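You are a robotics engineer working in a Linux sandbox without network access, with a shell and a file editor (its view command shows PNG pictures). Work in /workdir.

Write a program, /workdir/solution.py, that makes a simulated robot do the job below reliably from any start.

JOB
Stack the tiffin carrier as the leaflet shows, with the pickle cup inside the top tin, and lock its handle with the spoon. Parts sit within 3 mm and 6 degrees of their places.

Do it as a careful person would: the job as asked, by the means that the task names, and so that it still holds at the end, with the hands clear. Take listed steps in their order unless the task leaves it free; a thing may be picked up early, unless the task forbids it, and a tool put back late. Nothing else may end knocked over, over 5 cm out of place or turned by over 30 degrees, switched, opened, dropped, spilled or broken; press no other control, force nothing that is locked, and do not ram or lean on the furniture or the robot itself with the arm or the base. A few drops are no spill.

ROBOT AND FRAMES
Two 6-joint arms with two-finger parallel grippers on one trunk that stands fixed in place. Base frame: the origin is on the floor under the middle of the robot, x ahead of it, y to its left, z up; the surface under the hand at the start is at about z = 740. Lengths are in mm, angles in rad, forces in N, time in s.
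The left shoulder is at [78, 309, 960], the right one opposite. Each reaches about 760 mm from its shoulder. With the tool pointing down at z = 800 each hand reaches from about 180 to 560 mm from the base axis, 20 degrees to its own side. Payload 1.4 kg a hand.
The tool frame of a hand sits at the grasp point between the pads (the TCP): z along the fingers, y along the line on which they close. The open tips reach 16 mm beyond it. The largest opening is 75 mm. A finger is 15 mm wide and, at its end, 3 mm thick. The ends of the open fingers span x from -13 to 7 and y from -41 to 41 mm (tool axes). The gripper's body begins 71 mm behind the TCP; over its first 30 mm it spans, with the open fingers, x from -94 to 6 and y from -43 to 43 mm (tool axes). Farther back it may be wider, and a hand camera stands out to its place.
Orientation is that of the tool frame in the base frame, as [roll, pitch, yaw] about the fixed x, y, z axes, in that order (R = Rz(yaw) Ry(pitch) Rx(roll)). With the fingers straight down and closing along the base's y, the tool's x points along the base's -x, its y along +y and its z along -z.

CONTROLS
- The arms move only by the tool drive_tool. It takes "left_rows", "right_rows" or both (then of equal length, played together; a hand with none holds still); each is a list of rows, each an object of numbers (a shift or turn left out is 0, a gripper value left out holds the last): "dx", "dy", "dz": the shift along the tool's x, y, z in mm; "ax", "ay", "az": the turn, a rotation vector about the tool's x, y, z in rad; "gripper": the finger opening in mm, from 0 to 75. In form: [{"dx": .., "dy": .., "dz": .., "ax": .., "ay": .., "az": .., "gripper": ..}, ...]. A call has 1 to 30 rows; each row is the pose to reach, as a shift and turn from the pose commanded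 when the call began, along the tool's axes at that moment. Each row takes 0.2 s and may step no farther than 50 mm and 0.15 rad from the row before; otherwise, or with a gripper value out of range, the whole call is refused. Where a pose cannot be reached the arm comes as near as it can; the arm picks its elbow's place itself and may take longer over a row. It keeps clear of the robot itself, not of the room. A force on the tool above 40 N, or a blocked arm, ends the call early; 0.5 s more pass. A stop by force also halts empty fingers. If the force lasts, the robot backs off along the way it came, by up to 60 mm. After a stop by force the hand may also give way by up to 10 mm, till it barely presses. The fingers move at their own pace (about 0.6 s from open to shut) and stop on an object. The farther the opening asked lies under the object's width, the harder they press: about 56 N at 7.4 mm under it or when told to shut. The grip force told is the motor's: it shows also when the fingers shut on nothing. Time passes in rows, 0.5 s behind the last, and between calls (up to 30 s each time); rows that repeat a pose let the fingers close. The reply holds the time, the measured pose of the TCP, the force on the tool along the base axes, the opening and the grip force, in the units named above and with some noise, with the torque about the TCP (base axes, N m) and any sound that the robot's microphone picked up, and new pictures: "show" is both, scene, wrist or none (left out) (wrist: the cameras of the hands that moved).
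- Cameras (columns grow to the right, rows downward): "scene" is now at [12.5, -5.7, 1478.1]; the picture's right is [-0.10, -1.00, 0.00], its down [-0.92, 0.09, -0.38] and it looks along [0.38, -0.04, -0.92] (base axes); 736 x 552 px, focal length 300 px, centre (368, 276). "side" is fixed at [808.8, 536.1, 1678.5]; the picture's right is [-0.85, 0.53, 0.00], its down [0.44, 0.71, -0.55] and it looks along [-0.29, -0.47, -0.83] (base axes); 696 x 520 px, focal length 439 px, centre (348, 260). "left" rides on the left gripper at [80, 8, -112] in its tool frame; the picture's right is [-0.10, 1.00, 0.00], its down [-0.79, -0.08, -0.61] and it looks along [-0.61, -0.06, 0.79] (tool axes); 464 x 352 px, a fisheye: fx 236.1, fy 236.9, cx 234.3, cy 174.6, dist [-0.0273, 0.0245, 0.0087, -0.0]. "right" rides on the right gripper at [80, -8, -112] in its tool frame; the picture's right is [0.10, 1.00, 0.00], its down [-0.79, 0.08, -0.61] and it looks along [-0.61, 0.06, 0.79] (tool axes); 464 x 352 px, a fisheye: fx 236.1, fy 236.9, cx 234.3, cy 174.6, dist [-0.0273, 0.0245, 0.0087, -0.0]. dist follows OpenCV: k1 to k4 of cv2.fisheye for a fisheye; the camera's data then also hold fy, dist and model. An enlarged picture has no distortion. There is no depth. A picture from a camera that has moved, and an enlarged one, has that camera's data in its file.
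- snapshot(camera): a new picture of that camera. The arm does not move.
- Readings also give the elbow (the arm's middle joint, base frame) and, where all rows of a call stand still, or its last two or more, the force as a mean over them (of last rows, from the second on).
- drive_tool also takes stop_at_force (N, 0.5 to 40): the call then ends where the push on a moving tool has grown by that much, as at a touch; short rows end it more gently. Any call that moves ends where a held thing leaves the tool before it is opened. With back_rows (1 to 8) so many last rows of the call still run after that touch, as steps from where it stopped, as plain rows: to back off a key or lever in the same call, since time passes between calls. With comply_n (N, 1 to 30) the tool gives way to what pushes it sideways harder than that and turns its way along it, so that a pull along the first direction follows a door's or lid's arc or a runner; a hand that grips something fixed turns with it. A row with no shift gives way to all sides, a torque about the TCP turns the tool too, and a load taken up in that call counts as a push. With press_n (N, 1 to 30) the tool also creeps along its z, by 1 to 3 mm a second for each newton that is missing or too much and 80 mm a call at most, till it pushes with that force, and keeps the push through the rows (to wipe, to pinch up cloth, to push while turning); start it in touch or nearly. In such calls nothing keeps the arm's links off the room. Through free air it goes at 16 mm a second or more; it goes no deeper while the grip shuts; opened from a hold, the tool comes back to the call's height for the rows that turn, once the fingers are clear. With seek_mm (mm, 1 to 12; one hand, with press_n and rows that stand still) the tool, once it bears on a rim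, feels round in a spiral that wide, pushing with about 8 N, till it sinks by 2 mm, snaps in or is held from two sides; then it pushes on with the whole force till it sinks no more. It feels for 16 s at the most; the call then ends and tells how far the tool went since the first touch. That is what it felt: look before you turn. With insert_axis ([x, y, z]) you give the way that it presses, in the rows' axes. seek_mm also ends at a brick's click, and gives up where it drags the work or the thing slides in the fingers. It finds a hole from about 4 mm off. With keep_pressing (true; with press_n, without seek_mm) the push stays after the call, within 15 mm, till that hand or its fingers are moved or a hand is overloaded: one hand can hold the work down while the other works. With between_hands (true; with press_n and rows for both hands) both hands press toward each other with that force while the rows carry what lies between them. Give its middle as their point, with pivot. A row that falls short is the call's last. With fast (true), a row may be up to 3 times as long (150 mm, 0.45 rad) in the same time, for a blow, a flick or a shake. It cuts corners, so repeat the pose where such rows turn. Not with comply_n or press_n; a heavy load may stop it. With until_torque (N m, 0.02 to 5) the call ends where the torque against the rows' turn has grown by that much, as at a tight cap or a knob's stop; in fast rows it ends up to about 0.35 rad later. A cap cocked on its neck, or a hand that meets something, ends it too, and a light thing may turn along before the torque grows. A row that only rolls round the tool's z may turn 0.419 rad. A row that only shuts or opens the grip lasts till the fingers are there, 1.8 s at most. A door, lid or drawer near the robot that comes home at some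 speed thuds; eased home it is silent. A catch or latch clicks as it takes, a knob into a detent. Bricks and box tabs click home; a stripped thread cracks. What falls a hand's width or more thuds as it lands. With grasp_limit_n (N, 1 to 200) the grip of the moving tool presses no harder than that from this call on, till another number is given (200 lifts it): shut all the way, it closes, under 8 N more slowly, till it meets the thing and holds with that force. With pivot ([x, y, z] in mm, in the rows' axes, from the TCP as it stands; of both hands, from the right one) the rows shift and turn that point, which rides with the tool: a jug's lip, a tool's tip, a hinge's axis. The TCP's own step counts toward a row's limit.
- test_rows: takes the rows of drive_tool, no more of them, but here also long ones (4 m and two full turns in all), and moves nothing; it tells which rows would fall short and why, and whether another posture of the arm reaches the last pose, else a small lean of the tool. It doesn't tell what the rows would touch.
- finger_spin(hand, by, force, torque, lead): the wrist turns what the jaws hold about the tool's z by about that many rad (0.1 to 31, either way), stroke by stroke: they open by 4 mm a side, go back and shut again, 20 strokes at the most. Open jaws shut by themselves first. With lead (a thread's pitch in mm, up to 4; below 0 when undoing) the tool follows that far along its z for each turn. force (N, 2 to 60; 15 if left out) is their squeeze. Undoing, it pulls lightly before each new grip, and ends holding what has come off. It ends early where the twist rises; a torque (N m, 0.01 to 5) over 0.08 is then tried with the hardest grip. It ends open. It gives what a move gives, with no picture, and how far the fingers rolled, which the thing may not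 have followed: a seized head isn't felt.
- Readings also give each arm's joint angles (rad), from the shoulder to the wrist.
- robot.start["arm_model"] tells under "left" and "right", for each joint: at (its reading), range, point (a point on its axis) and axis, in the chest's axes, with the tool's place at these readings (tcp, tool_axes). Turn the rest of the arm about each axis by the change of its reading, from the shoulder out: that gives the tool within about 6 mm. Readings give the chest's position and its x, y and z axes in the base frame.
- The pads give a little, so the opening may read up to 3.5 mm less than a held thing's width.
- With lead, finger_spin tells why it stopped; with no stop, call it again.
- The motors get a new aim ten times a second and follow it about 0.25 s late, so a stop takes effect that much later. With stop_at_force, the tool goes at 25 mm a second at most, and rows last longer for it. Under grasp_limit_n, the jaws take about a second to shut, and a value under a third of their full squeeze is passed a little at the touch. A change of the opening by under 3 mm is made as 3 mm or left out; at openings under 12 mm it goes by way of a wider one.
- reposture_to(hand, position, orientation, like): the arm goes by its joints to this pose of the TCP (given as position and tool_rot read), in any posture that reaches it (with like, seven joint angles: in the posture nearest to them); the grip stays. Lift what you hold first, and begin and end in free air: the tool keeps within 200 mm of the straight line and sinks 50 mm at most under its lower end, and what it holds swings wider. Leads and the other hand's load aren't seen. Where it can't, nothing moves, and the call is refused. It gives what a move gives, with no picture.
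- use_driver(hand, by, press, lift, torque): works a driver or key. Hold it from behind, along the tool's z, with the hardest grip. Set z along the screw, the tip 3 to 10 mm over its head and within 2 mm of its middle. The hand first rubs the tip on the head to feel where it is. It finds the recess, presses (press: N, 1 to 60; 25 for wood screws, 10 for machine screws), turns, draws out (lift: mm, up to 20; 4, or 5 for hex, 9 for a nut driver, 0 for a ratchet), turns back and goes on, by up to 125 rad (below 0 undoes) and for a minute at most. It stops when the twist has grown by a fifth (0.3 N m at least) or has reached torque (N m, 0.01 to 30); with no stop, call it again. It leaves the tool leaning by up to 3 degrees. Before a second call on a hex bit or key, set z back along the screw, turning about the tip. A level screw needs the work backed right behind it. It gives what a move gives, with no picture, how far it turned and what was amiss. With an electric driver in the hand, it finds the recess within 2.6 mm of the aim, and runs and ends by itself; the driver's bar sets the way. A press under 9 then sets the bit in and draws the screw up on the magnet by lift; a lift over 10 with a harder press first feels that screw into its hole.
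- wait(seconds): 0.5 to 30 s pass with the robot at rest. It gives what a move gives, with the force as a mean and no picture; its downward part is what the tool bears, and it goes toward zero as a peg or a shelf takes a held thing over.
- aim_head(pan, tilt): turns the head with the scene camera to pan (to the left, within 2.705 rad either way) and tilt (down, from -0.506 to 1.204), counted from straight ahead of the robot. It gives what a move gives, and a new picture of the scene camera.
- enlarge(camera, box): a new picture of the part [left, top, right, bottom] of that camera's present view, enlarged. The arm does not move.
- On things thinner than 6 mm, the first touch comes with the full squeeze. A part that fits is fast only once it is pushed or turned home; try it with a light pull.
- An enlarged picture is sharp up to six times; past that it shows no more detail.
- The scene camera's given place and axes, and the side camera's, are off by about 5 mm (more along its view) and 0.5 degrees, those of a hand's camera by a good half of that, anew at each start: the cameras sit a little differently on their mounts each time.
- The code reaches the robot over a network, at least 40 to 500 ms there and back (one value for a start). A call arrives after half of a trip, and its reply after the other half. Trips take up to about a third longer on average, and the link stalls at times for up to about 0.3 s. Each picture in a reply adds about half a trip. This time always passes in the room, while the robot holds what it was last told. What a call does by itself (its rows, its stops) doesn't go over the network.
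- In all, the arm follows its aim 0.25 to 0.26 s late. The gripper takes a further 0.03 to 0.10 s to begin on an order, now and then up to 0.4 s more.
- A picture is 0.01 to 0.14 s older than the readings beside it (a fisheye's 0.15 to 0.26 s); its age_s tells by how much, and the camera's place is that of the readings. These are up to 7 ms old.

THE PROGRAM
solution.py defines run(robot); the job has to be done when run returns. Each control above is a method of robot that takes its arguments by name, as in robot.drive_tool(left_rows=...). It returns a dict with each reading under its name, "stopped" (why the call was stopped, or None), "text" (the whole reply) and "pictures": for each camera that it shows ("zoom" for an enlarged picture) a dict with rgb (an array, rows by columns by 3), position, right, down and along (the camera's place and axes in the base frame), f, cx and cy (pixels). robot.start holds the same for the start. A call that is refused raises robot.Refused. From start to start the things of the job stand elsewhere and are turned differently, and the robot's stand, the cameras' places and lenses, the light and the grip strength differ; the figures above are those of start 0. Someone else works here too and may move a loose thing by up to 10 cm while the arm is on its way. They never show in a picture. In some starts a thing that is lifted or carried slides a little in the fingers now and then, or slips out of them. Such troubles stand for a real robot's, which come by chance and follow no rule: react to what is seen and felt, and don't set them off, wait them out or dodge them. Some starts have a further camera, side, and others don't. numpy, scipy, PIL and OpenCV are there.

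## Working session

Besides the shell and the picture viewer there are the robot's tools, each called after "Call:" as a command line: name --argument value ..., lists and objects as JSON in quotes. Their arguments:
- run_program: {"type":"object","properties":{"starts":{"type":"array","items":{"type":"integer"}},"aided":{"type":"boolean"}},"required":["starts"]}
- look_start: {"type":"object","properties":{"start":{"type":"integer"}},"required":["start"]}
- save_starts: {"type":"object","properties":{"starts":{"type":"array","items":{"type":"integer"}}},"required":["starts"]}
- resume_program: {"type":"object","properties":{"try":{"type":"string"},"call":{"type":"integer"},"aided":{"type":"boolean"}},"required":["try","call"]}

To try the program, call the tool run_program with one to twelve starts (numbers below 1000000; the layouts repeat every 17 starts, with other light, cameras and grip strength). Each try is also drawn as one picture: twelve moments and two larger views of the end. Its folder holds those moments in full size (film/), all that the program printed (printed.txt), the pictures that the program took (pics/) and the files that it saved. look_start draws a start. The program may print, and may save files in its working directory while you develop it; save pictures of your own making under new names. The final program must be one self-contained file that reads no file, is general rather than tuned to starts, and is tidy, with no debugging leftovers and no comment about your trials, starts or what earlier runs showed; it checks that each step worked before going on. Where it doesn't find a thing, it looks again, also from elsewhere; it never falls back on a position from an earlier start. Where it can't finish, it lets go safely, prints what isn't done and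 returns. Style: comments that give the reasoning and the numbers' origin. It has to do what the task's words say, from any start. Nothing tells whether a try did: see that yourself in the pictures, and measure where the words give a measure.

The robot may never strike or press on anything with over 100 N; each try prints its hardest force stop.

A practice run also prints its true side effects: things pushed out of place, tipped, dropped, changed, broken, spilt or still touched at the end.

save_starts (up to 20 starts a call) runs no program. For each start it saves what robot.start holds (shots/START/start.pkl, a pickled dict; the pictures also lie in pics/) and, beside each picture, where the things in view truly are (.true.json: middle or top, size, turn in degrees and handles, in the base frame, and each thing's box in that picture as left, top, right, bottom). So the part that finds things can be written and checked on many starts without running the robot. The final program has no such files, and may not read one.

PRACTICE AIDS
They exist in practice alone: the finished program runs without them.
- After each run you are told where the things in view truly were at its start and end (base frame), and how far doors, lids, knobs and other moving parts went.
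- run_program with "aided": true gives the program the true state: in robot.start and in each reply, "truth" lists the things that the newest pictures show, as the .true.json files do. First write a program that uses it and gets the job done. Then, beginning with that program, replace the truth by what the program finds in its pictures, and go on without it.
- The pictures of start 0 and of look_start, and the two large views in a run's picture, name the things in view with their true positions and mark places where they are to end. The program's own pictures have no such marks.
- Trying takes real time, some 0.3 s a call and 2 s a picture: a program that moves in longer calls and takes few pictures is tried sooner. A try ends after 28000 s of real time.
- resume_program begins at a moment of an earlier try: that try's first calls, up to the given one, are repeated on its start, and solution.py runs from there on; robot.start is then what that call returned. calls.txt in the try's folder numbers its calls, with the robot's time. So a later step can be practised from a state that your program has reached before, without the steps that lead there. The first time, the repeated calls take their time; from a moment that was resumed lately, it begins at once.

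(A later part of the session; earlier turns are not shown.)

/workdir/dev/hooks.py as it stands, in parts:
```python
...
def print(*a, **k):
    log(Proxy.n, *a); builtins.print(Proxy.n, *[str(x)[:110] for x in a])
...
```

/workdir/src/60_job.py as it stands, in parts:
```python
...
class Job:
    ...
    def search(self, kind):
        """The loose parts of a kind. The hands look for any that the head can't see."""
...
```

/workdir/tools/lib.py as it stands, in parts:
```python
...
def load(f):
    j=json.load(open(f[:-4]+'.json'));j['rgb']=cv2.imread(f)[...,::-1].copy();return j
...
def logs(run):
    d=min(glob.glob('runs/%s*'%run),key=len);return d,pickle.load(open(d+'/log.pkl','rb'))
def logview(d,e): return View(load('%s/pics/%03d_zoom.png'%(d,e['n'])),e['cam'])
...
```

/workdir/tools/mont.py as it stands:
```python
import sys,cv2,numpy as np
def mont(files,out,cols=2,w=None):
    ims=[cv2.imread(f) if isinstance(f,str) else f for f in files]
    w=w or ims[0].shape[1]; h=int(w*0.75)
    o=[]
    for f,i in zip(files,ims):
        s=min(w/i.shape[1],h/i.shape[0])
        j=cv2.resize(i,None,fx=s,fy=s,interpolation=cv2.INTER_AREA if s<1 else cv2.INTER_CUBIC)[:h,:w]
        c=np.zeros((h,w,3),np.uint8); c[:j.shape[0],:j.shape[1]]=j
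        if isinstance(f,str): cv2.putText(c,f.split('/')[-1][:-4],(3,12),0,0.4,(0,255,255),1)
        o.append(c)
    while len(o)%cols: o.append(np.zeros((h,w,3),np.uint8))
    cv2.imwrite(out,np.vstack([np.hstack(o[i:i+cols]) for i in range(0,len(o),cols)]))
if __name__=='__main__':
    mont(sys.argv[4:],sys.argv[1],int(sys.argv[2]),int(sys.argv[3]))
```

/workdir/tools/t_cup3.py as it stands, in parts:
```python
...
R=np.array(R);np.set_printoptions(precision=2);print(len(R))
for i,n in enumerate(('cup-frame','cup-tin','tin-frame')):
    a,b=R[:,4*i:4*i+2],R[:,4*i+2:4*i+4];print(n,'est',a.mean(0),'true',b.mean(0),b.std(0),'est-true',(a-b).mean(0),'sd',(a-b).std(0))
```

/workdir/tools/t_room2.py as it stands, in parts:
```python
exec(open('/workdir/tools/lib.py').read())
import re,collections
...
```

Call:
run_program --starts '[241,242,243,246,247,249,250,251,253,254,256,257]'

```text
start 241: the program ran to its end; ended at 956 s after 582 calls; force stops 0; side effects: none; picture: runs/059_start241/film.png
truly, at the start (base frame, mm): tiffin frame middle [517.0, 80.0, 829.0], turned 7.0 degrees; tiffin tin middle [523.0, 293.0, 764.0], turned -115.0 degrees; tin lid middle [345.0, 227.0, 750.0], turned 165.0 degrees; tiffin tin middle [655.0, -92.0, 764.0], turned 170.0 degrees; tin lid middle [423.0, -92.0, 750.0], turned 45.0 degrees; tiffin tin middle [466.0, 494.0, 764.0], turned 69.0 degrees; tin lid middle [422.0, -283.0, 750.0], turned 75.0 degrees; pickle cup middle [293.0, 452.0, 752.0], turned -162.0 degrees; carrying handle middle [335.0, 70.0, 763.0], turned -90.0 degrees; locking spoon middle [244.0, 38.0, 761.0], turned -95.0 degrees; spoon rest middle [245.0, 43.0, 752.0], turned -95.0 degrees
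truly, at the end (base frame, mm): tiffin frame middle [356.0, 4.0, 829.0], turned 89.0 degrees; tiffin tin middle [357.0, 3.0, 862.0], turned 90.0 degrees; tin lid middle [357.0, 4.0, 878.0], turned 54.0 degrees; tiffin tin middle [357.0, 3.0, 815.0], turned -91.0 degrees; tin lid middle [357.0, 3.0, 832.0], turned -65.0 degrees; tiffin tin middle [357.0, 3.0, 769.0], turned -91.0 degrees; tin lid middle [357.0, 3.0, 785.0], turned 94.0 degrees; pickle cup middle [356.0, 4.0, 854.0], turned 167.0 degrees; carrying handle middle [356.0, 5.0, 911.0], turned 89.0 degrees; locking spoon middle [355.0, -16.0, 896.0], turned -91.0 degrees

start 242: the program ran to its end; ended at 1219 s after 737 calls; force stops 0; side effects: none; picture: runs/059_start242/film.png
truly, at the start (base frame, mm): tiffin frame middle [403.0, -30.0, 829.0], turned -91.0 degrees; tiffin tin middle [526.0, 140.0, 764.0], turned -22.0 degrees; tin lid middle [299.0, 211.0, 750.0], turned 63.0 degrees; tiffin tin middle [464.0, -195.0, 764.0], turned 39.0 degrees; tin lid middle [240.0, -286.0, 750.0], turned -7.0 degrees; tiffin tin middle [422.0, 417.0, 764.0], turned -93.0 degrees; tin lid middle [437.0, -481.0, 750.0], turned 137.0 degrees; pickle cup middle [516.0, 279.0, 752.0], turned -77.0 degrees; carrying handle middle [274.0, -59.0, 763.0], turned -86.0 degrees; locking spoon middle [198.0, -99.0, 761.0], turned -88.0 degrees; spoon rest middle [198.0, -94.0, 752.0], turned -88.0 degrees
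truly, at the end (base frame, mm): tiffin frame middle [345.0, 10.0, 829.0], turned -87.0 degrees; tiffin tin middle [345.0, 11.0, 815.0], turned -87.0 degrees; tin lid middle [346.0, 10.0, 785.0], turned 176.0 degrees; tiffin tin middle [346.0, 11.0, 862.0], turned 93.0 degrees; tin lid middle [346.0, 10.0, 878.0], turned -35.0 degrees; tiffin tin middle [346.0, 10.0, 769.0], turned 93.0 degrees; tin lid middle [345.0, 11.0, 832.0], turned -100.0 degrees; pickle cup middle [348.0, 9.0, 854.0], turned -146.0 degrees; carrying handle middle [346.0, 11.0, 911.0], turned 93.0 degrees; locking spoon middle [345.0, -9.0, 896.0], turned -87.0 degrees
Trying again: the spoon doesn't line up with its place

start 243: the program ran to its end; ended at 1565 s after 705 calls; force stops 0; side effects: none; picture: runs/059_start243/film.png
truly, at the start (base frame, mm): tiffin frame middle [522.0, 108.0, 829.0], turned -101.0 degrees; tiffin tin middle [587.0, 333.0, 764.0], turned 153.0 degrees; tin lid middle [420.0, 285.0, 750.0], turned -90.0 degrees; tiffin tin middle [684.0, -93.0, 764.0], turned 90.0 degrees; tin lid middle [485.0, -57.0, 750.0], turned -151.0 degrees; tiffin tin middle [566.0, 505.0, 764.0], turned -86.0 degrees; tin lid middle [401.0, -255.0, 750.0], turned 44.0 degrees; pickle cup middle [317.0, 375.0, 752.0], turned 167.0 degrees; carrying handle middle [392.0, 121.0, 763.0], turned 81.0 degrees; locking spoon middle [292.0, 59.0, 761.0], turned -93.0 degrees; spoon rest middle [293.0, 64.0, 752.0], turned -93.0 degrees
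truly, at the end (base frame, mm): tiffin frame middle [410.0, -3.0, 829.0], turned -95.0 degrees; tiffin tin middle [411.0, -2.0, 815.0], turned 86.0 degrees; tin lid middle [411.0, -4.0, 879.0], turned -85.0 degrees; tiffin tin middle [410.0, -4.0, 862.0], turned 86.0 degrees; tin lid middle [411.0, -2.0, 832.0], turned 25.0 degrees; tiffin tin middle [410.0, -1.0, 769.0], turned -94.0 degrees; tin lid middle [410.0, -1.0, 785.0], turned 90.0 degrees; pickle cup middle [408.0, -2.0, 854.0], turned 4.0 degrees; carrying handle middle [410.0, -1.0, 912.0], turned 86.0 degrees; locking spoon middle [407.0, -22.0, 896.0], turned -95.0 degrees
Trying again: the handle isn't where it was

start 246: the program ran to its end; ended at 1013 s after 652 calls; force stops 0; side effects: none; picture: runs/059_start246/film.png
truly, at the start (base frame, mm): tiffin frame middle [434.0, 162.0, 829.0], turned 177.0 degrees; tiffin tin middle [532.0, 370.0, 764.0], turned -74.0 degrees; tin lid middle [354.0, 348.0, 750.0], turned 49.0 degrees; tiffin tin middle [540.0, -25.0, 764.0], turned 90.0 degrees; tin lid middle [305.0, 3.0, 750.0], turned -83.0 degrees; tiffin tin middle [513.0, 593.0, 764.0], turned 115.0 degrees; tin lid middle [466.0, -208.0, 750.0], turned 125.0 degrees; pickle cup middle [342.0, 532.0, 752.0], turned -148.0 degrees; carrying handle middle [285.0, 165.0, 763.0], turned -116.0 degrees; locking spoon middle [181.0, 210.0, 761.0], turned -90.0 degrees; spoon rest middle [181.0, 215.0, 752.0], turned -90.0 degrees
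truly, at the end (base frame, mm): tiffin frame middle [359.0, 4.0, 829.0], turned -94.0 degrees; tiffin tin middle [360.0, 4.0, 769.0], turned 86.0 degrees; tin lid middle [360.0, 3.0, 878.0], turned 54.0 degrees; tiffin tin middle [360.0, 3.0, 862.0], turned 86.0 degrees; tin lid middle [360.0, 4.0, 832.0], turned -106.0 degrees; tiffin tin middle [360.0, 4.0, 815.0], turned -94.0 degrees; tin lid middle [360.0, 4.0, 785.0], turned 122.0 degrees; pickle cup middle [359.0, 3.0, 854.0], turned 155.0 degrees; carrying handle middle [360.0, 5.0, 912.0], turned -94.0 degrees; locking spoon middle [357.0, -17.0, 896.0], turned -94.0 degrees; spoon rest middle [181.0, 215.0, 752.0], turned -90.0 degrees

start 247: the program ran to its end; ended at 1182 s after 713 calls; force stops 0; side effects: none; picture: runs/059_start247/film.png
truly, at the start (base frame, mm): tiffin frame middle [399.0, 119.0, 829.0], turned -96.0 degrees; tiffin tin middle [462.0, 293.0, 764.0], turned -53.0 degrees; tin lid middle [234.0, 314.0, 750.0], turned 11.0 degrees; tiffin tin middle [645.0, 57.0, 764.0], turned -18.0 degrees; tin lid middle [341.0, -62.0, 750.0], turned -128.0 degrees; tiffin tin middle [416.0, 520.0, 764.0], turned -148.0 degrees; tin lid middle [633.0, -158.0, 750.0], turned 180.0 degrees; pickle cup middle [253.0, 439.0, 752.0], turned 28.0 degrees; carrying handle middle [281.0, 127.0, 763.0], turned -90.0 degrees; locking spoon middle [209.0, 99.0, 761.0], turned -94.0 degrees; spoon rest middle [210.0, 104.0, 752.0], turned -94.0 degrees; leaflet middle [686.0, 453.0, 873.0], turned -93.0 degrees
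truly, at the end (base frame, mm): tiffin frame middle [351.0, -24.0, 829.0], turned -99.0 degrees; tiffin tin middle [352.0, -25.0, 815.0], turned -99.0 degrees; tin lid middle [352.0, -25.0, 832.0], turned -97.0 degrees; tiffin tin middle [352.0, -24.0, 862.0], turned -99.0 degrees; tin lid middle [352.0, -24.0, 785.0], turned -177.0 degrees; tiffin tin middle [352.0, -24.0, 769.0], turned 81.0 degrees; tin lid middle [352.0, -24.0, 878.0], turned -89.0 degrees; pickle cup middle [351.0, -24.0, 854.0], turned -11.0 degrees; carrying handle middle [350.0, -23.0, 911.0], turned -98.0 degrees; locking spoon middle [346.0, -43.0, 896.0], turned -99.0 degrees; spoon rest middle [210.0, 104.0, 752.0], turned -94.0 degrees

start 249: the program ran to its end; ended at 1148 s after 643 calls; force stops 0; side effects: none; picture: runs/059_start249/film.png
truly, at the start (base frame, mm): tiffin frame middle [523.0, 144.0, 829.0], turned -121.0 degrees; tiffin tin middle [447.0, 353.0, 764.0], turned -94.0 degrees; tin lid middle [301.0, 364.0, 750.0], turned -106.0 degrees; tiffin tin middle [549.0, -73.0, 764.0], turned 84.0 degrees; tin lid middle [377.0, -53.0, 750.0], turned -103.0 degrees; tiffin tin middle [535.0, 531.0, 764.0], turned 146.0 degrees; tin lid middle [395.0, -218.0, 750.0], turned 8.0 degrees; pickle cup middle [344.0, 506.0, 752.0], turned -25.0 degrees; carrying handle middle [353.0, 175.0, 763.0], turned -80.0 degrees; locking spoon middle [257.0, 147.0, 761.0], turned -96.0 degrees; spoon rest middle [258.0, 153.0, 752.0], turned -96.0 degrees
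truly, at the end (base frame, mm): tiffin frame middle [360.0, -2.0, 829.0], turned -93.0 degrees; tiffin tin middle [359.0, -2.0, 769.0], turned 88.0 degrees; tin lid middle [360.0, -3.0, 832.0], turned -139.0 degrees; tiffin tin middle [360.0, -3.0, 815.0], turned 87.0 degrees; tin lid middle [361.0, -2.0, 878.0], turned -115.0 degrees; tiffin tin middle [361.0, -3.0, 862.0], turned 87.0 degrees; tin lid middle [360.0, -2.0, 785.0], turned 7.0 degrees; pickle cup middle [360.0, -2.0, 854.0], turned -79.0 degrees; carrying handle middle [361.0, -2.0, 911.0], turned -93.0 degrees; locking spoon middle [358.0, -23.0, 896.0], turned -93.0 degrees; spoon rest middle [257.0, 153.0, 752.0], turned -96.0 degrees

start 250: the program ran to its end; ended at 1137 s after 633 calls; force stops 0; side effects: none; picture: runs/059_start250/film.png
truly, at the start (base frame, mm): tiffin frame middle [429.0, 139.0, 829.0], turned -138.0 degrees; tiffin tin middle [440.0, 395.0, 764.0], turned -100.0 degrees; tin lid middle [276.0, 513.0, 750.0], turned -131.0 degrees; tiffin tin middle [621.0, 35.0, 764.0], turned -163.0 degrees; tin lid middle [283.0, -151.0, 750.0], turned -150.0 degrees; tiffin tin middle [457.0, 602.0, 764.0], turned -140.0 degrees; tin lid middle [529.0, -197.0, 750.0], turned -171.0 degrees; pickle cup middle [263.0, 370.0, 752.0], turned -13.0 degrees; carrying handle middle [281.0, 167.0, 763.0], turned -87.0 degrees; locking spoon middle [202.0, 190.0, 761.0], turned -98.0 degrees; spoon rest middle [203.0, 195.0, 752.0], turned -98.0 degrees; leaflet middle [706.0, 419.0, 873.0], turned -81.0 degrees
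truly, at the end (base frame, mm): tiffin frame middle [363.0, 1.0, 829.0], turned -96.0 degrees; tiffin tin middle [363.0, 0.0, 815.0], turned 84.0 degrees; tin lid middle [362.0, 0.0, 785.0], turned -126.0 degrees; tiffin tin middle [364.0, 0.0, 862.0], turned 84.0 degrees; tin lid middle [364.0, 0.0, 878.0], turned -137.0 degrees; tiffin tin middle [362.0, 0.0, 769.0], turned 84.0 degrees; tin lid middle [363.0, 0.0, 832.0], turned -96.0 degrees; pickle cup middle [364.0, 2.0, 854.0], turned 175.0 degrees; carrying handle middle [363.0, 2.0, 911.0], turned -97.0 degrees; locking spoon middle [360.0, -17.0, 896.0], turned -97.0 degrees; spoon rest middle [203.0, 194.0, 752.0], turned -98.0 degrees
Trying again: the left arm was stopped: stopped in row 6 (left hand): the held thing left the tool; the commanded pose is now the measured one
Trying again: the tin isn't where it was
Trying again: the right arm was stopped: stopped in row 7 (right hand): the held thing left the tool; the commanded pose is now the measured one

start 251: the program ran to its end; ended at 1141 s after 621 calls; force stops 0; side effects: none; picture: runs/059_start251/film.png
truly, at the start (base frame, mm): tiffin frame middle [461.0, 11.0, 829.0], turned -72.0 degrees; tiffin tin middle [453.0, 188.0, 764.0], turned -91.0 degrees; tin lid middle [261.0, 190.0, 750.0], turned -110.0 degrees; tiffin tin middle [451.0, -160.0, 764.0], turned -169.0 degrees; tin lid middle [271.0, -287.0, 750.0], turned -78.0 degrees; tiffin tin middle [281.0, 419.0, 764.0], turned -106.0 degrees; tin lid middle [514.0, -344.0, 750.0], turned -65.0 degrees; pickle cup middle [411.0, 324.0, 752.0], turned -102.0 degrees; carrying handle middle [312.0, -90.0, 763.0], turned 107.0 degrees; locking spoon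 middle [188.0, 3.0, 761.0], turned -93.0 degrees; spoon rest middle [189.0, 8.0, 752.0], turned -93.0 degrees; leaflet middle [674.0, 296.0, 873.0], turned -97.0 degrees
truly, at the end (base frame, mm): tiffin frame middle [367.0, -19.0, 829.0], turned -93.0 degrees; tiffin tin middle [368.0, -18.0, 862.0], turned -93.0 degrees; tin lid middle [367.0, -19.0, 832.0], turned -95.0 degrees; tiffin tin middle [367.0, -19.0, 769.0], turned -93.0 degrees; tin lid middle [368.0, -18.0, 878.0], turned 60.0 degrees; tiffin tin middle [367.0, -19.0, 815.0], turned 86.0 degrees; tin lid middle [368.0, -20.0, 785.0], turned -48.0 degrees; pickle cup middle [367.0, -18.0, 854.0], turned 124.0 degrees; carrying handle middle [367.0, -17.0, 911.0], turned -93.0 degrees; locking spoon middle [365.0, -37.0, 896.0], turned -93.0 degrees

start 253: the program ran to its end; ended at 1003 s after 610 calls; force stops 0; side effects: none; picture: runs/059_start253/film.png
truly, at the start (base frame, mm): tiffin frame middle [504.0, 44.0, 829.0], turned 86.0 degrees; tiffin tin middle [472.0, 220.0, 764.0], turned 95.0 degrees; tin lid middle [227.0, 248.0, 750.0], turned -89.0 degrees; tiffin tin middle [561.0, -105.0, 764.0], turned 2.0 degrees; tin lid middle [313.0, -162.0, 750.0], turned 0.0 degrees; tiffin tin middle [420.0, 388.0, 764.0], turned -32.0 degrees; tin lid middle [542.0, -285.0, 750.0], turned 19.0 degrees; pickle cup middle [292.0, 356.0, 752.0], turned -19.0 degrees; carrying handle middle [349.0, 114.0, 763.0], turned -94.0 degrees; locking spoon middle [203.0, 42.0, 761.0], turned -113.0 degrees; spoon rest middle [205.0, 47.0, 752.0], turned -113.0 degrees; leaflet middle [700.0, 365.0, 873.0], turned -83.0 degrees
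truly, at the end (base frame, mm): tiffin frame middle [415.0, -41.0, 829.0], turned 81.0 degrees; tiffin tin middle [416.0, -40.0, 862.0], turned 81.0 degrees; tin lid middle [416.0, -40.0, 878.0], turned -138.0 degrees; tiffin tin middle [416.0, -40.0, 769.0], turned 81.0 degrees; tin lid middle [416.0, -41.0, 832.0], turned -9.0 degrees; tiffin tin middle [416.0, -41.0, 815.0], turned 80.0 degrees; tin lid middle [416.0, -40.0, 785.0], turned 10.0 degrees; pickle cup middle [416.0, -40.0, 854.0], turned -36.0 degrees; carrying handle middle [415.0, -40.0, 911.0], turned -99.0 degrees; locking spoon middle [411.0, -58.0, 896.0], turned -99.0 degrees
Trying again: the lid isn't where it was

start 254: the program ran to its end; ended at 883 s after 534 calls; force stops 0; side effects: none; picture: runs/059_start254/film.png
truly, at the start (base frame, mm): tiffin frame middle [489.0, -29.0, 829.0], turned 58.0 degrees; tiffin tin middle [486.0, 189.0, 764.0], turned -116.0 degrees; tin lid middle [316.0, 144.0, 750.0], turned -75.0 degrees; tiffin tin middle [618.0, -203.0, 764.0], turned 162.0 degrees; tin lid middle [309.0, -177.0, 750.0], turned -88.0 degrees; tiffin tin middle [496.0, 388.0, 764.0], turned 99.0 degrees; tin lid middle [432.0, -349.0, 750.0], turned -159.0 degrees; pickle cup middle [333.0, 308.0, 752.0], turned 14.0 degrees; carrying handle middle [314.0, -22.0, 763.0], turned -104.0 degrees; locking spoon middle [215.0, -43.0, 761.0], turned -92.0 degrees; spoon rest middle [215.0, -38.0, 752.0], turned -92.0 degrees
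truly, at the end (base frame, mm): tiffin frame middle [357.0, 1.0, 829.0], turned 88.0 degrees; tiffin tin middle [357.0, 1.0, 862.0], turned 88.0 degrees; tin lid middle [357.0, 2.0, 878.0], turned -66.0 degrees; tiffin tin middle [357.0, 2.0, 769.0], turned -91.0 degrees; tin lid middle [356.0, 2.0, 832.0], turned -89.0 degrees; tiffin tin middle [356.0, 1.0, 815.0], turned -92.0 degrees; tin lid middle [357.0, 2.0, 785.0], turned -110.0 degrees; pickle cup middle [357.0, 1.0, 854.0], turned 13.0 degrees; carrying handle middle [357.0, 1.0, 911.0], turned 87.0 degrees; locking spoon middle [356.0, -19.0, 896.0], turned -93.0 degrees

start 256: the program ran to its end; ended at 1088 s after 646 calls; force stops 0; side effects: none; picture: runs/059_start256/film.png
truly, at the start (base frame, mm): tiffin frame middle [471.0, 62.0, 829.0], turned 19.0 degrees; tiffin tin middle [494.0, 285.0, 764.0], turned -44.0 degrees; tin lid middle [318.0, 217.0, 750.0], turned -90.0 degrees; tiffin tin middle [563.0, -114.0, 764.0], turned -89.0 degrees; tin lid middle [279.0, -187.0, 750.0], turned -120.0 degrees; tiffin tin middle [476.0, 460.0, 764.0], turned -176.0 degrees; tin lid middle [561.0, -388.0, 750.0], turned -158.0 degrees; pickle cup middle [251.0, 406.0, 752.0], turned 146.0 degrees; carrying handle middle [336.0, 70.0, 763.0], turned -99.0 degrees; locking spoon middle [207.0, 123.0, 761.0], turned -98.0 degrees; spoon rest middle [208.0, 129.0, 752.0], turned -98.0 degrees
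truly, at the end (base frame, mm): tiffin frame middle [373.0, -2.0, 829.0], turned 92.0 degrees; tiffin tin middle [374.0, -3.0, 815.0], turned -88.0 degrees; tin lid middle [374.0, -3.0, 785.0], turned -137.0 degrees; tiffin tin middle [374.0, -1.0, 862.0], turned -88.0 degrees; tin lid middle [374.0, -2.0, 832.0], turned 153.0 degrees; tiffin tin middle [374.0, -3.0, 769.0], turned 92.0 degrees; tin lid middle [374.0, 0.0, 878.0], turned -98.0 degrees; pickle cup middle [373.0, 0.0, 854.0], turned -40.0 degrees; carrying handle middle [373.0, -1.0, 912.0], turned -88.0 degrees; locking spoon middle [373.0, -21.0, 896.0], turned -88.0 degrees; spoon rest middle [208.0, 129.0, 752.0], turned -98.0 degrees
Trying again: the cup isn't where it was
Trying again: the right arm was stopped: stopped in row 8 (right hand): the held thing left the tool; the commanded pose is now the measured one

start 257: the program ran to its end; ended at 968 s after 545 calls; force stops 0; side effects: none; picture: runs/059_start257/film.png
truly, at the start (base frame, mm): tiffin frame middle [471.0, 187.0, 829.0], turned 94.0 degrees; tiffin tin middle [488.0, 340.0, 764.0], turned -166.0 degrees; tin lid middle [285.0, 404.0, 750.0], turned -176.0 degrees; tiffin tin middle [490.0, -44.0, 764.0], turned 91.0 degrees; tin lid middle [317.0, -123.0, 750.0], turned 77.0 degrees; tiffin tin middle [351.0, 601.0, 764.0], turned -117.0 degrees; tin lid middle [477.0, -307.0, 750.0], turned -64.0 degrees; pickle cup middle [479.0, 509.0, 752.0], turned -89.0 degrees; carrying handle middle [334.0, 115.0, 763.0], turned -89.0 degrees; locking spoon middle [262.0, 136.0, 761.0], turned -90.0 degrees; spoon rest middle [262.0, 141.0, 752.0], turned -90.0 degrees
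truly, at the end (base frame, mm): tiffin frame middle [387.0, 2.0, 829.0], turned 88.0 degrees; tiffin tin middle [387.0, 1.0, 815.0], turned 88.0 degrees; tin lid middle [387.0, 2.0, 878.0], turned 43.0 degrees; tiffin tin middle [386.0, 2.0, 862.0], turned 87.0 degrees; tin lid middle [389.0, 0.0, 785.0], turned 125.0 degrees; tiffin tin middle [388.0, 0.0, 769.0], turned 88.0 degrees; tin lid middle [387.0, 2.0, 832.0], turned 24.0 degrees; pickle cup middle [386.0, 3.0, 854.0], turned 167.0 degrees; carrying handle middle [388.0, 2.0, 911.0], turned 88.0 degrees; locking spoon middle [385.0, -18.0, 896.0], turned -92.0 degrees; spoon rest middle [262.0, 141.0, 752.0], turned -90.0 degrees
Trying again: the tin isn't where it was
```

```bash
cd /workdir; cat tools/t_end.py; ls runs/059_start242 runs/059_start242/film; grep -n "def accept" -A32 src/50_bench.py; grep -n "def next_layer" -A40 src/50_bench.py; grep -n "def cup_has_slid" -A22 src/50_bench.py
```

```text
exec(open('/workdir/tools/state.py').read())
import re,collections
np.set_printoptions(precision=2)
S=collections.defaultdict(list);T=collections.defaultdict(list)
for d in sorted(glob.glob('runs/'+sys.argv[1]+'*')):
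    txt=open(d+'/log.txt').read()
    for m in re.finditer(r'SEATED\? \d+ (\d) (\w+) \[(.*?)\] \[(.*?)\]\n +-> True',txt): S[int(m[1]),m[2]].append(np.array((m[3]+' '+m[4]).split(),float))
    L=[e for e in pickle.load(open(d+'/log.pkl','rb')) if e.get('truth')]
    if not L: continue
    tr=L[-1]['truth'];f=[t for t in tr if t['name']=='tiffin frame'][0]
    P=sorted((t for t in tr if norm(np.subtract(t['centre'][:2],f['centre'][:2]))<30 and t is not f),key=lambda t:t['centre'][2])
    for t in P: T[round(t['centre'][2]/6)*6,t['name']].append(np.r_[np.subtract(t['centre'][:2],f['centre'][:2]),(t['yaw']-f['yaw']+90)%180-90,t['tilt']])
for k,v in S.items(): print(k,'est mean',np.mean(v,0),'sd',np.std(v,0))
for k,v in sorted(T.items()): print(k,len(v),'true mean',np.mean(v,0),'max',np.abs(v).max(0))
runs/059_start242:
calls.txt
film
film.png
pics
printed.txt
solution.py

runs/059_start242/film:
00_0s.png
01_15s.png
02_69s.png
03_126s.png
04_200s.png
05_305s.png
06_429s.png
07_524s.png
08_653s.png
09_824s.png
10_1003s.png
11_1219s.png
266:    def accept(self, part):
267-        """Counts the next layer's part as stacked if it is well within 3 mm and 6 degrees."""
268-        seat = self.seat()
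269-        shift, turn = offset(seat, part.place)
270-        # Distance is what the camera judges worst, so the place is taken at the seat's height.
271-        place = standing(part.kind, part.place, self.rig.head[:3, 3], seat[2, 3])
272-        # Only the cup is free to stand off centre; what is down and level is held by its seat.
273-        seated = (norm(offset(seat, place)[0]) < (1.5 if part.kind == "cup" else 3.8)
274-                  and shift[2] < (5 if part.kind == "handle" else 2.5)  # black looks 2 mm nearer
275-                  and norm(turn[:2]) < (2.5 if part.kind == "handle" else 1.6) * DEG)
276-        if seated:
277-            self.layers.append(Part(part.kind, inv(self.frame.place) @ place))
278-        return seated
279-
280-    def cup_has_slid(self):
281-        """If the cup is on top, looks whether it is still in place; if not, it is next again."""
282-        if not self.layers or self.layers[-1].kind != "cup":
283-            return False
284-        self.layers.pop()
285-        cup = self.next_layer()
286-        return not (cup and self.accept(cup))
287-
288-    def spoon_seat(self):
289-        return self.frame.place @ SPOON_SEAT
290-
291-    def spoon_in_posts(self):
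292-        """The spoon if it is in a post's window, home or not; else None."""
293-        seat, best = self.spoon_seat(), Fit(None)
294-        # Through one window only, it hangs over the handle's end, and may tip the handle too.
295-        lies = [(seat @ pose(short * X), spreads(50, 0.3, 0.3, 5, roll=8)) for short in (3, 27)]
296-        lies += [(seat @ hanging(pitch * DEG) @ pose(short * X), spreads(50, 2, 3, 5, roll=8))
297-                 for pitch in (17, 26) for short in (45, 68)]
298-        view = self.rig.enlarged("scene", np.vstack([Part("spoon", g).body for g, _ in lies]), 15)
255:    def next_layer(self):
256-        """The next layer's part if it is on the stack, well seated or not; else None."""
257-        kind, seat = LAYERS[len(self.layers)][0], self.seat()
258-        span, spread = (32, spreads(50, 1, 1, 1)) if kind == "cup" else (15, FREE)
259-        for lift in (0,) if kind == "cup" else (0, 22):
260-            fit = self.examine(kind, shifted(seat, Z * lift), span, spread, 20 * DEG)
261-            if (fit.share > 0.6 and self.frame.distance(fit.place) < span
262-                    and fit.place[2, 3] > seat[2, 3] - 8):
263-                return Part(kind, matched(kind, fit.place, seat))
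264-        return None
265-
266-    def accept(self, part):
267-        """Counts the next layer's part as stacked if it is well within 3 mm and 6 degrees."""
268-        seat = self.seat()
269-        shift, turn = offset(seat, part.place)
270-        # Distance is what the camera judges worst, so the place is taken at the seat's height.
271-        place = standing(part.kind, part.place, self.rig.head[:3, 3], seat[2, 3])
272-        # Only the cup is free to stand off centre; what is down and level is held by its seat.
273-        seated = (norm(offset(seat, place)[0]) < (1.5 if part.kind == "cup" else 3.8)
274-                  and shift[2] < (5 if part.kind == "handle" else 2.5)  # black looks 2 mm nearer
275-                  and norm(turn[:2]) < (2.5 if part.kind == "handle" else 1.6) * DEG)
276-        if seated:
277-            self.layers.append(Part(part.kind, inv(self.frame.place) @ place))
278-        return seated
279-
280-    def cup_has_slid(self):
281-        """If the cup is on top, looks whether it is still in place; if not, it is next again."""
282-        if not self.layers or self.layers[-1].kind != "cup":
283-            return False
284-        self.layers.pop()
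285-        cup = self.next_layer()
286-        return not (cup and self.accept(cup))
287-
288-    def spoon_seat(self):
289-        return self.frame.place @ SPOON_SEAT
290-
291-    def spoon_in_posts(self):
292-        """The spoon if it is in a post's window, home or not; else None."""
293-        seat, best = self.spoon_seat(), Fit(None)
294-        # Through one window only, it hangs over the handle's end, and may tip the handle too.
295-        lies = [(seat @ pose(short * X), spreads(50, 0.3, 0.3, 5, roll=8)) for short in (3, 27)]
280:    def cup_has_slid(self):
281-        """If the cup is on top, looks whether it is still in place; if not, it is next again."""
282-        if not self.layers or self.layers[-1].kind != "cup":
283-            return False
284-        self.layers.pop()
285-        cup = self.next_layer()
286-        return not (cup and self.accept(cup))
287-
288-    def spoon_seat(self):
289-        return self.frame.place @ SPOON_SEAT
290-
291-    def spoon_in_posts(self):
292-        """The spoon if it is in a post's window, home or not; else None."""
293-        seat, best = self.spoon_seat(), Fit(None)
294-        # Through one window only, it hangs over the handle's end, and may tip the handle too.
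295-        lies = [(seat @ pose(short * X), spreads(50, 0.3, 0.3, 5, roll=8)) for short in (3, 27)]
296-        lies += [(seat @ hanging(pitch * DEG) @ pose(short * X), spreads(50, 2, 3, 5, roll=8))
297-                 for pitch in (17, 26) for short in (45, 68)]
298-        view = self.rig.enlarged("scene", np.vstack([Part("spoon", g).body for g, _ in lies]), 15)
299-        for rolls in ((-15, 0, 15), (-45, 45), (-75, 75)):  # the likeliest first
300-            for (guess, spread), roll in itertools.product(lies, rolls):
301-                bodies = [apply(guess, body) for body in self.hiders(Part("spoon", guess))]
302-                guess = rolled(guess, roll * DEG)
```

```bash
cd /workdir; sed -n 1,130p src/50_bench.py
```

```text
# ------------------------------------------------------------------- bench
# The leaflet's steps, each with the height of the seated part's foot over the table.

LAYERS = [("tin", 5.0), ("lid", 35.3), ("tin", 51.4), ("lid", 81.7), ("tin", 97.8),
          ("cup", 102.5), ("lid", 128.1), ("handle", 148.1)]
# The spoon lies on the windows' sills; the leaflet shows its shank centred on the stack.
SPOON_SEAT = pose((20, 0, SILL + SHANK_RADIUS))
PLATE = corners((35, 0, 850), (128, 445, 0))  # hides the table's near edge from the head


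def hanging(pitch):
    """From its seat, the spoon with its bowl sunk till the first window's top holds it."""
    corner = np.array([POST_X - 1.5, 0, SILL + WINDOW]) - SPOON_SEAT[:3, 3]
    return pose(corner, rot(pitch * Y)) @ pose((-corner[0], 0, -SHANK_RADIUS))


def settled(place):
    """The pose of the spoon in the posts, with its roll put right.

    The bowl's underside adds to its outline, so the head reads the roll a little high. The shank
    lies on one of its twelve flats, unless it is level and leans on the windows' sides.
    """
    roll = 0.88 * roll_of(place) - DEG
    off_flat = wrap(roll - 15 * DEG, 30 * DEG)
    if abs(off_flat) < 2.5 * DEG or abs(place[2, 0]) > 5 * DEG:
        roll -= off_flat
    return rolled(place, roll - roll_of(place))


class Part:
    def __init__(self, kind, place):
        self.kind, self.place = kind, place

    @property
    def body(self):
        return apply(self.place, part_body(self.kind))

    @property
    def out_from_plate(self):
        """The shift that it needs in order to rise past the robot's plate."""
        return X * max(PLATE_FRONT + 37 - self.body[:, 0].min(), 0) / 2

    def distance(self, place):
        return norm(self.place[:2, 3] - place[:2, 3])


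class Bench:
    """What is known of the table: where the parts are, and what the arms must keep off."""

    def __init__(self, rig):
        self.rig = rig
        self.frame, self.loose = None, []
        self.layers = []  # the seated parts, in the frame's axes
        self.plan = Plan(rig.overview())
        self.table = self.plan.table_bounds()
        if self.table is None:
            raise Setback("the table isn't in view")
        # Walls may stand just beyond the table's edges.
        _, far, right, left = self.table
        self.fixtures = ROBOT + [block(far + 30, 2000, -2000, 2000, 0, 2000),
                                 block(-500, 2000, -2000, right - 40, 0, 2000),
                                 block(-500, 2000, left + 40, 2000, 0, 2000)]
        self.rest = []  # the spoon's rest, taken to be under the spoon where that is first seen

    @property
    def stack(self):
        return [Part(part.kind, self.frame.place @ part.place) for part in self.layers]

    def solids(self, without=None):
        """Obstacles: everything but one part."""
        parts = [part for part in [self.frame, *self.stack, *self.loose]
                 if part not in (None, without)]
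        rest = [] if without and without.kind == "spoon" else self.rest
        return self.fixtures + rest + [solid for part in parts
                                       for solid in part_solids(part.kind, part.place)]

    def stack_body(self, layers):
        """In the frame's axes, what so many layers hide of it; its posts stand outside them."""
        tops = [z + HEIGHT[kind] for kind, z in LAYERS[:layers] if kind in ("tin", "lid")]
        return [drum(RADIUS["tin"] + 0.5, 8, max(tops))] if tops else []

    def hiders(self, part):
        """In the part's axes, the bodies of the stack that may stand in front of it."""
        if part is self.frame:
            return self.stack_body(len(self.layers))
        if part.kind != "spoon" or part.place[2, 3] < TABLE + 100:
            return []
        bodies = [corners((x, 0, 165), (2, 7.5, 12)) for x in (-POST_X, POST_X)]
        bodies += [corners((0, 0, 190), (10, 33, 5)), corners((0, -28, 172), (10, 5, 19))]  # arch
        return [apply(inv(part.place) @ self.frame.place, body) for body in bodies]

    def tin_round(self, part):
        """The stacked tin in which this lid or cup has its foot, or None."""
        return next((tin for tin in self.stack if tin.kind == "tin" and part.kind in ROUND
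                     and tin.distance(part.place) < 40
                     and 0 < part.place[2, 3] - tin.place[2, 3] < HEIGHT["tin"]), None)

    def model(self, part, close=False):
        """Which edges a part shows depends on what is round it, and on how close the camera is."""
        low = part.place[2, 3] < TABLE + 45
        if part.kind == "spoon" and low and close:
            return "spoon on table"
        if part.kind == "tin" and low and not close and self.frame.distance(part.place) < 30:
            return "tin on frame"
        return part.kind + " in tin" * bool(self.tin_round(part))

    def examine(self, kind, guess, span=22, spread=STANDING, turn=None, riders=(), camera="scene"):
        """A close look at what may be a part."""
        view = self.rig.enlarged(camera, Part(kind, guess).body, span + 14)
        turn = turn or (90 * DEG if kind in ("tin", "frame") else 8 * DEG)
        close, lying = camera != "scene", np.eye(4)
        model = self.model(Part(kind, guess), close)
        search = view, span, spread, turn, riders, [] if close else [PLATE]
        if kind == "spoon":
            beside = np.array(list(itertools.product(range(-35, 26, 12), (-11, 11), [-8])))
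            on_rest = view.shows_wood(apply(guess, beside)).mean() > 0.2  # one side may be hidden
            lying = ON_REST if on_rest else OFF_REST
            fit = Fit(guess)
            for end in (0, np.pi):  # with its bowl on edge, its ends look much alike
                if fit.share < 0.8:
                    place = standing(kind, spun(guess, end), view.eye, lying=lying)
                    fit = likeliest([fit, locate_rolled(model, place, *search)])
            fit.place = rolled(fit.place, roll_of(lying) - roll_of(fit.place))  # as grasps expect
        else:
            fit = locate(model, guess, *search)
        if close:  # a hand's height and tilt are less sure than the table's
            fit.place = standing(kind, fit.place, view.eye, lying=lying)
        if kind in ("tin", "lid"):  # their rims are alike, so the colour inside has to agree
```

```bash
cd /workdir; cat > tools/t_cup.py <<'E'
exec(open('/workdir/tools/lib.py').read())
import re
np.set_printoptions(precision=1,suppress=True,linewidth=200)
A=[]
for d in sorted(sum((glob.glob('runs/%s*'%r) for r in sys.argv[1:]),[])):
    try: txt=open(d+'/log.txt').read();L=[e for e in pickle.load(open(d+'/log.pkl','rb')) if e.get('truth')]
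    except Exception: continue
    ms=list(re.finditer(r'SEATED\? (\d+) 5 cup \[(.*?)\] \[(.*?)\]\n +-> True',txt));ml=re.search(r'SEATED\? (\d+) 6 lid \[(.*?)\] \[(.*?)\]\n +-> True',txt)
    if not(L and ms and ml): continue
    def at(n):
        e=[e for e in L if e['n']<=n and any(t['name']=='pickle cup' for t in e['truth']) and any(t['name']=='tiffin tin' and t['centre'][2]>850 for t in e['truth'])][-1];tr=e['truth']
        c=[t for t in tr if t['name']=='pickle cup'][0]['centre'];t=[t for t in tr if t['name']=='tiffin tin' and t['centre'][2]>850][0]['centre'];f=[t for t in tr if t['name']=='tiffin frame'][0]['centre']
        return np.subtract(c,t)[:2],np.subtract(t,f)[:2]
    m=ms[-1];est=np.array(m[2].split(),float)
    a,b,c=at(int(m[1])),at(int(ml[1])),at(1e9)
    hand=re.findall(r'TAKE \d+ t=\S+ cup (\w+).*lean (\d+)',txt)[-1]
    print(d[5:],'est',est,'true',a[0],'lid',b[0],'end',c[0],'tin-frame',a[1],b[1],c[1],hand)
    A.append(np.r_[est[:2],a[0],b[0],c[0],a[1],b[1],c[1]])
A=np.array(A);print(len(A),'mean',A.mean(0).round(2),'\nsd',A.std(0))
np.set_printoptions(precision=2)
for n,v in (('true-est',A[:,2:4]-A[:,:2]),('lid-true',A[:,4:6]-A[:,2:4]),('end-lid',A[:,6:8]-A[:,4:6])): print(n,v.mean(0),v.std(0))
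print(L[-1]['truth'][0])
E
python3 tools/t_cup.py 045 046 048 052
```

```text
045_start108 est [ 0.7 -1.  -0.4] true [ 0. -1.] lid [ 0. -1.] end [ 0. -1.] tin-frame [1. 1.] [1. 0.] [1. 0.] ('right', '30')
045_start110 est [ 0.5 -0.  -0.3] true [-1.  0.] lid [-1.  0.] end [-1.  0.] tin-frame [2. 0.] [2. 0.] [2. 0.] ('left', '20')
045_start111 est [-0.3  1.5 -0.3] true [-1.  1.] lid [-1.  1.] end [-1.  1.] tin-frame [1. 1.] [0. 0.] [0. 0.] ('left', '20')
045_start112 est [-0.4  1.6 -0.4] true [-1.  1.] lid [-1.  2.] end [-1.  1.] tin-frame [2. 1.] [1. 0.] [2. 0.] ('left', '20')
045_start113 est [ 0.4  1.3 -0.2] true [0. 1.] lid [0. 1.] end [0. 1.] tin-frame [1. 0.] [1. 0.] [1. 0.] ('left', '20')
045_start114 est [ 1.6 -0.4 -0.2] true [0. 0.] lid [0. 0.] end [0. 0.] tin-frame [2. 0.] [2. 0.] [1. 0.] ('left', '20')
045_start115 est [ 0.9 -0.4 -0.4] true [ 0. -1.] lid [0. 0.] end [0. 0.] tin-frame [1. 0.] [1. 0.] [1. 0.] ('right', '20')
045_start116 est [ 0.6 -0.6 -0.4] true [-1. -1.] lid [ 0. -1.] end [ 0. -1.] tin-frame [1. 0.] [1. 0.] [1. 0.] ('right', '20')
045_start117 est [ 1.3 -0.9 -0.4] true [ 1. -1.] lid [ 1. -1.] end [ 0. -1.] tin-frame [1. 0.] [1. 1.] [1. 1.] ('left', '30')
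045_start118 est [ 0.8  0.2 -0.4] true [0. 0.] lid [0. 1.] end [0. 1.] tin-frame [1. 0.] [1. 0.] [1. 0.] ('left', '20')
045_start120 est [ 0.7  0.4 -0.4] true [0. 1.] lid [0. 1.] end [0. 1.] tin-frame [ 1. -1.] [ 1. -1.] [ 1. -1.] ('left', '20')
046_start121 est [-0.4  1.8 -0.3] true [-1.  2.] lid [0. 1.] end [-1.  1.] tin-frame [ 1. -1.] [0. 1.] [1. 0.] ('left', '20')
046_start122 est [-0.6 -1.1 -0.3] true [-2. -1.] lid [-2. -2.] end [-1. -2.] tin-frame [ 1. -1.] [ 1. -1.] [ 0. -1.] ('left', '20')
046_start123 est [ 0.3  0.4 -0.4] true [0. 1.] lid [0. 1.] end [0. 1.] tin-frame [ 1. -1.] [ 0. -1.] [ 0. -1.] ('left', '20')
046_start124 est [ 0.7  0.  -0.3] true [0. 0.] lid [0. 0.] end [0. 0.] tin-frame [1. 0.] [1. 0.] [1. 0.] ('right', '20')
046_start125 est [ 1.  -0.8 -0.4] true [ 0. -1.] lid [ 0. -1.] end [ 1. -1.] tin-frame [1. 0.] [2. 1.] [1. 1.] ('right', '30')
046_start126 est [ 1.   0.5 -0.4] true [0. 0.] lid [0. 0.] end [0. 0.] tin-frame [1. 0.] [1. 0.] [1. 0.] ('left', '20')
046_start127 est [-0.1  1.4 -0.4] true [-1.  2.] lid [-1.  2.] end [-1.  2.] tin-frame [2. 0.] [1. 0.] [1. 0.] ('left', '20')
046_start128 est [-0.6  1.  -0.4] true [-1.  2.] lid [-2.  1.] end [-2.  1.] tin-frame [ 0. -1.] [1. 0.] [1. 0.] ('left', '20')
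046_start129 est [ 0.8  1.4 -0.4] true [0. 2.] lid [0. 1.] end [0. 1.] tin-frame [1. 0.] [1. 1.] [1. 1.] ('left', '20')
046_start130 est [ 0.2  1.4 -0.2] true [-1.  1.] lid [-1.  2.] end [0. 2.] tin-frame [2. 0.] [ 2. -1.] [ 1. -1.] ('left', '20')
046_start131 est [ 1.4 -0.2 -0.2] true [0. 0.] lid [0. 1.] end [0. 1.] tin-frame [ 1. -1.] [ 1. -1.] [ 1. -1.] ('right', '10')
046_start132 est [ 1.1 -0.6 -0.4] true [ 0. -1.] lid [ 0. -1.] end [ 0. -1.] tin-frame [1. 0.] [1. 1.] [1. 1.] ('left', '20')
048_start133 est [ 0.8 -0.4 -0.4] true [0. 0.] lid [1. 0.] end [1. 0.] tin-frame [1. 0.] [1. 0.] [1. 0.] ('left', '30')
048_start134 est [-0.1  0.9 -0.5] true [0. 1.] lid [0. 1.] end [0. 1.] tin-frame [ 1. -1.] [ 1. -1.] [ 1. -1.] ('left', '20')
048_start135 est [-0.5 -1.  -0.3] true [ 0. -1.] lid [-1. -2.] end [-1. -2.] tin-frame [0. 0.] [1. 1.] [1. 1.] ('left', '20')
048_start136 est [ 0.3 -1.4 -0.3] true [ 0. -2.] lid [ 0. -2.] end [ 0. -2.] tin-frame [1. 0.] [1. 1.] [1. 1.] ('left', '30')
048_start137 est [-0.4  0.3 -0.4] true [-1.  0.] lid [-1.  0.] end [-1.  0.] tin-frame [ 1. -1.] [ 1. -1.] [ 1. -1.] ('left', '20')
048_start138 est [ 0.5  0.6 -0.3] true [0. 1.] lid [0. 1.] end [0. 1.] tin-frame [1. 0.] [ 1. -1.] [ 1. -1.] ('left', '30')
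048_start139 est [-0.2  1.  -0.4] true [-1.  1.] lid [0. 1.] end [0. 1.] tin-frame [1. 0.] [0. 0.] [0. 0.] ('left', '20')
048_start140 est [-0.1  0.1 -0.5] true [0. 0.] lid [1. 1.] end [0. 1.] tin-frame [ 0. -1.] [-1. -1.] [ 0. -1.] ('left', '20')
048_start141 est [ 0.1 -0.4 -0.4] true [0. 0.] lid [0. 0.] end [ 0. -1.] tin-frame [ 1. -1.] [1. 0.] [1. 0.] ('left', '20')
048_start142 est [ 0.9  0.3 -0.4] true [1. 0.] lid [0. 0.] end [0. 0.] tin-frame [1. 0.] [2. 1.] [2. 1.] ('right', '20')
048_start143 est [ 0.1 -0.2 -0.5] true [-1.  0.] lid [ 0. -1.] end [0. 0.] tin-frame [1. 0.] [1. 1.] [1. 1.] ('left', '30')
048_start144 est [-0.1  0.3 -0.3] true [0. 1.] lid [0. 0.] end [0. 0.] tin-frame [ 1. -1.] [0. 0.] [ 0. -1.] ('left', '30')
052_start147 est [-0.3  0.5 -0.3] true [0. 1.] lid [0. 0.] end [-1.  0.] tin-frame [ 0. -1.] [1. 0.] [1. 0.] ('left', '20')
052_start162 est [ 0.1  0.8 -0.4] true [0. 0.] lid [-1.  1.] end [0. 1.] tin-frame [1. 1.] [2. 1.] [1. 1.] ('left', '20')
052_start163 est [-0.1  0.6 -0.3] true [0. 0.] lid [0. 1.] end [0. 1.] tin-frame [0. 0.] [1. 0.] [1. 0.] ('left', '20')
052_start164 est [ 0.1  0.1 -0.4] true [-1.  0.] lid [0. 0.] end [-1.  0.] tin-frame [1. 0.] [1. 0.] [2. 0.] ('left', '20')
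052_start165 est [-0.2  1.  -0.4] true [-1.  1.] lid [0. 1.] end [0. 1.] tin-frame [1. 0.] [1. 0.] [1. 0.] ('left', '20')
052_start166 est [-0.4  1.3 -0.3] true [-1.  2.] lid [-1.  1.] end [-1.  1.] tin-frame [ 1. -1.] [1. 0.] [1. 0.] ('left', '20')
052_start167 est [-0.2 -0.8 -0.3] true [-1. -1.] lid [-1. -1.] end [-1. -1.] tin-frame [1. 0.] [ 1. -1.] [1. 0.] ('left', '20')
052_start169 est [-0.2 -0.5 -0.2] true [0. 0.] lid [0. 0.] end [0. 0.] tin-frame [1. 0.] [1. 0.] [1. 0.] ('left', '20')
052_start170 est [-0.2  0.1 -0.3] true [-1.  1.] lid [-1.  1.] end [0. 1.] tin-frame [ 1. -1.] [ 2. -1.] [ 1. -1.] ('left', '20')
052_start172 est [ 0.2  1.4 -0.4] true [0. 2.] lid [0. 1.] end [0. 1.] tin-frame [1. 0.] [1. 0.] [1. 0.] ('left', '30')
052_start174 est [-0.1  0.3 -0.4] true [0. 0.] lid [0. 1.] end [0. 1.] tin-frame [1. 0.] [1. 0.] [1. 0.] ('left', '20')
052_start178 est [-1.1  1.  -0.3] true [-1.  2.] lid [-1.  2.] end [-1.  2.] tin-frame [ 0. -1.] [ 0. -1.] [ 0. -1.] ('left', '20')
47 mean [ 0.2  0.3 -0.4  0.3 -0.3  0.3 -0.3  0.3  1.  -0.2  1.  -0.   0.9 -0.1] 
sd [0.6 0.8 0.6 1.  0.6 1.  0.6 1.  0.5 0.6 0.6 0.7 0.5 0.7]
true-est [-0.59  0.07] [0.53 0.47]
lid-true [ 0.09 -0.02] [0.5  0.64]
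end-lid [ 0.   -0.02] [0.46 0.25]
{'name': 'tiffin frame', 'centre': [355.0, -8.0, 829.0], 'size': [120.0, 120.0, 177.0], 'yaw': -95.0, 'tilt': 0, 'foot_top_z': [740.0, 917.0]}
```

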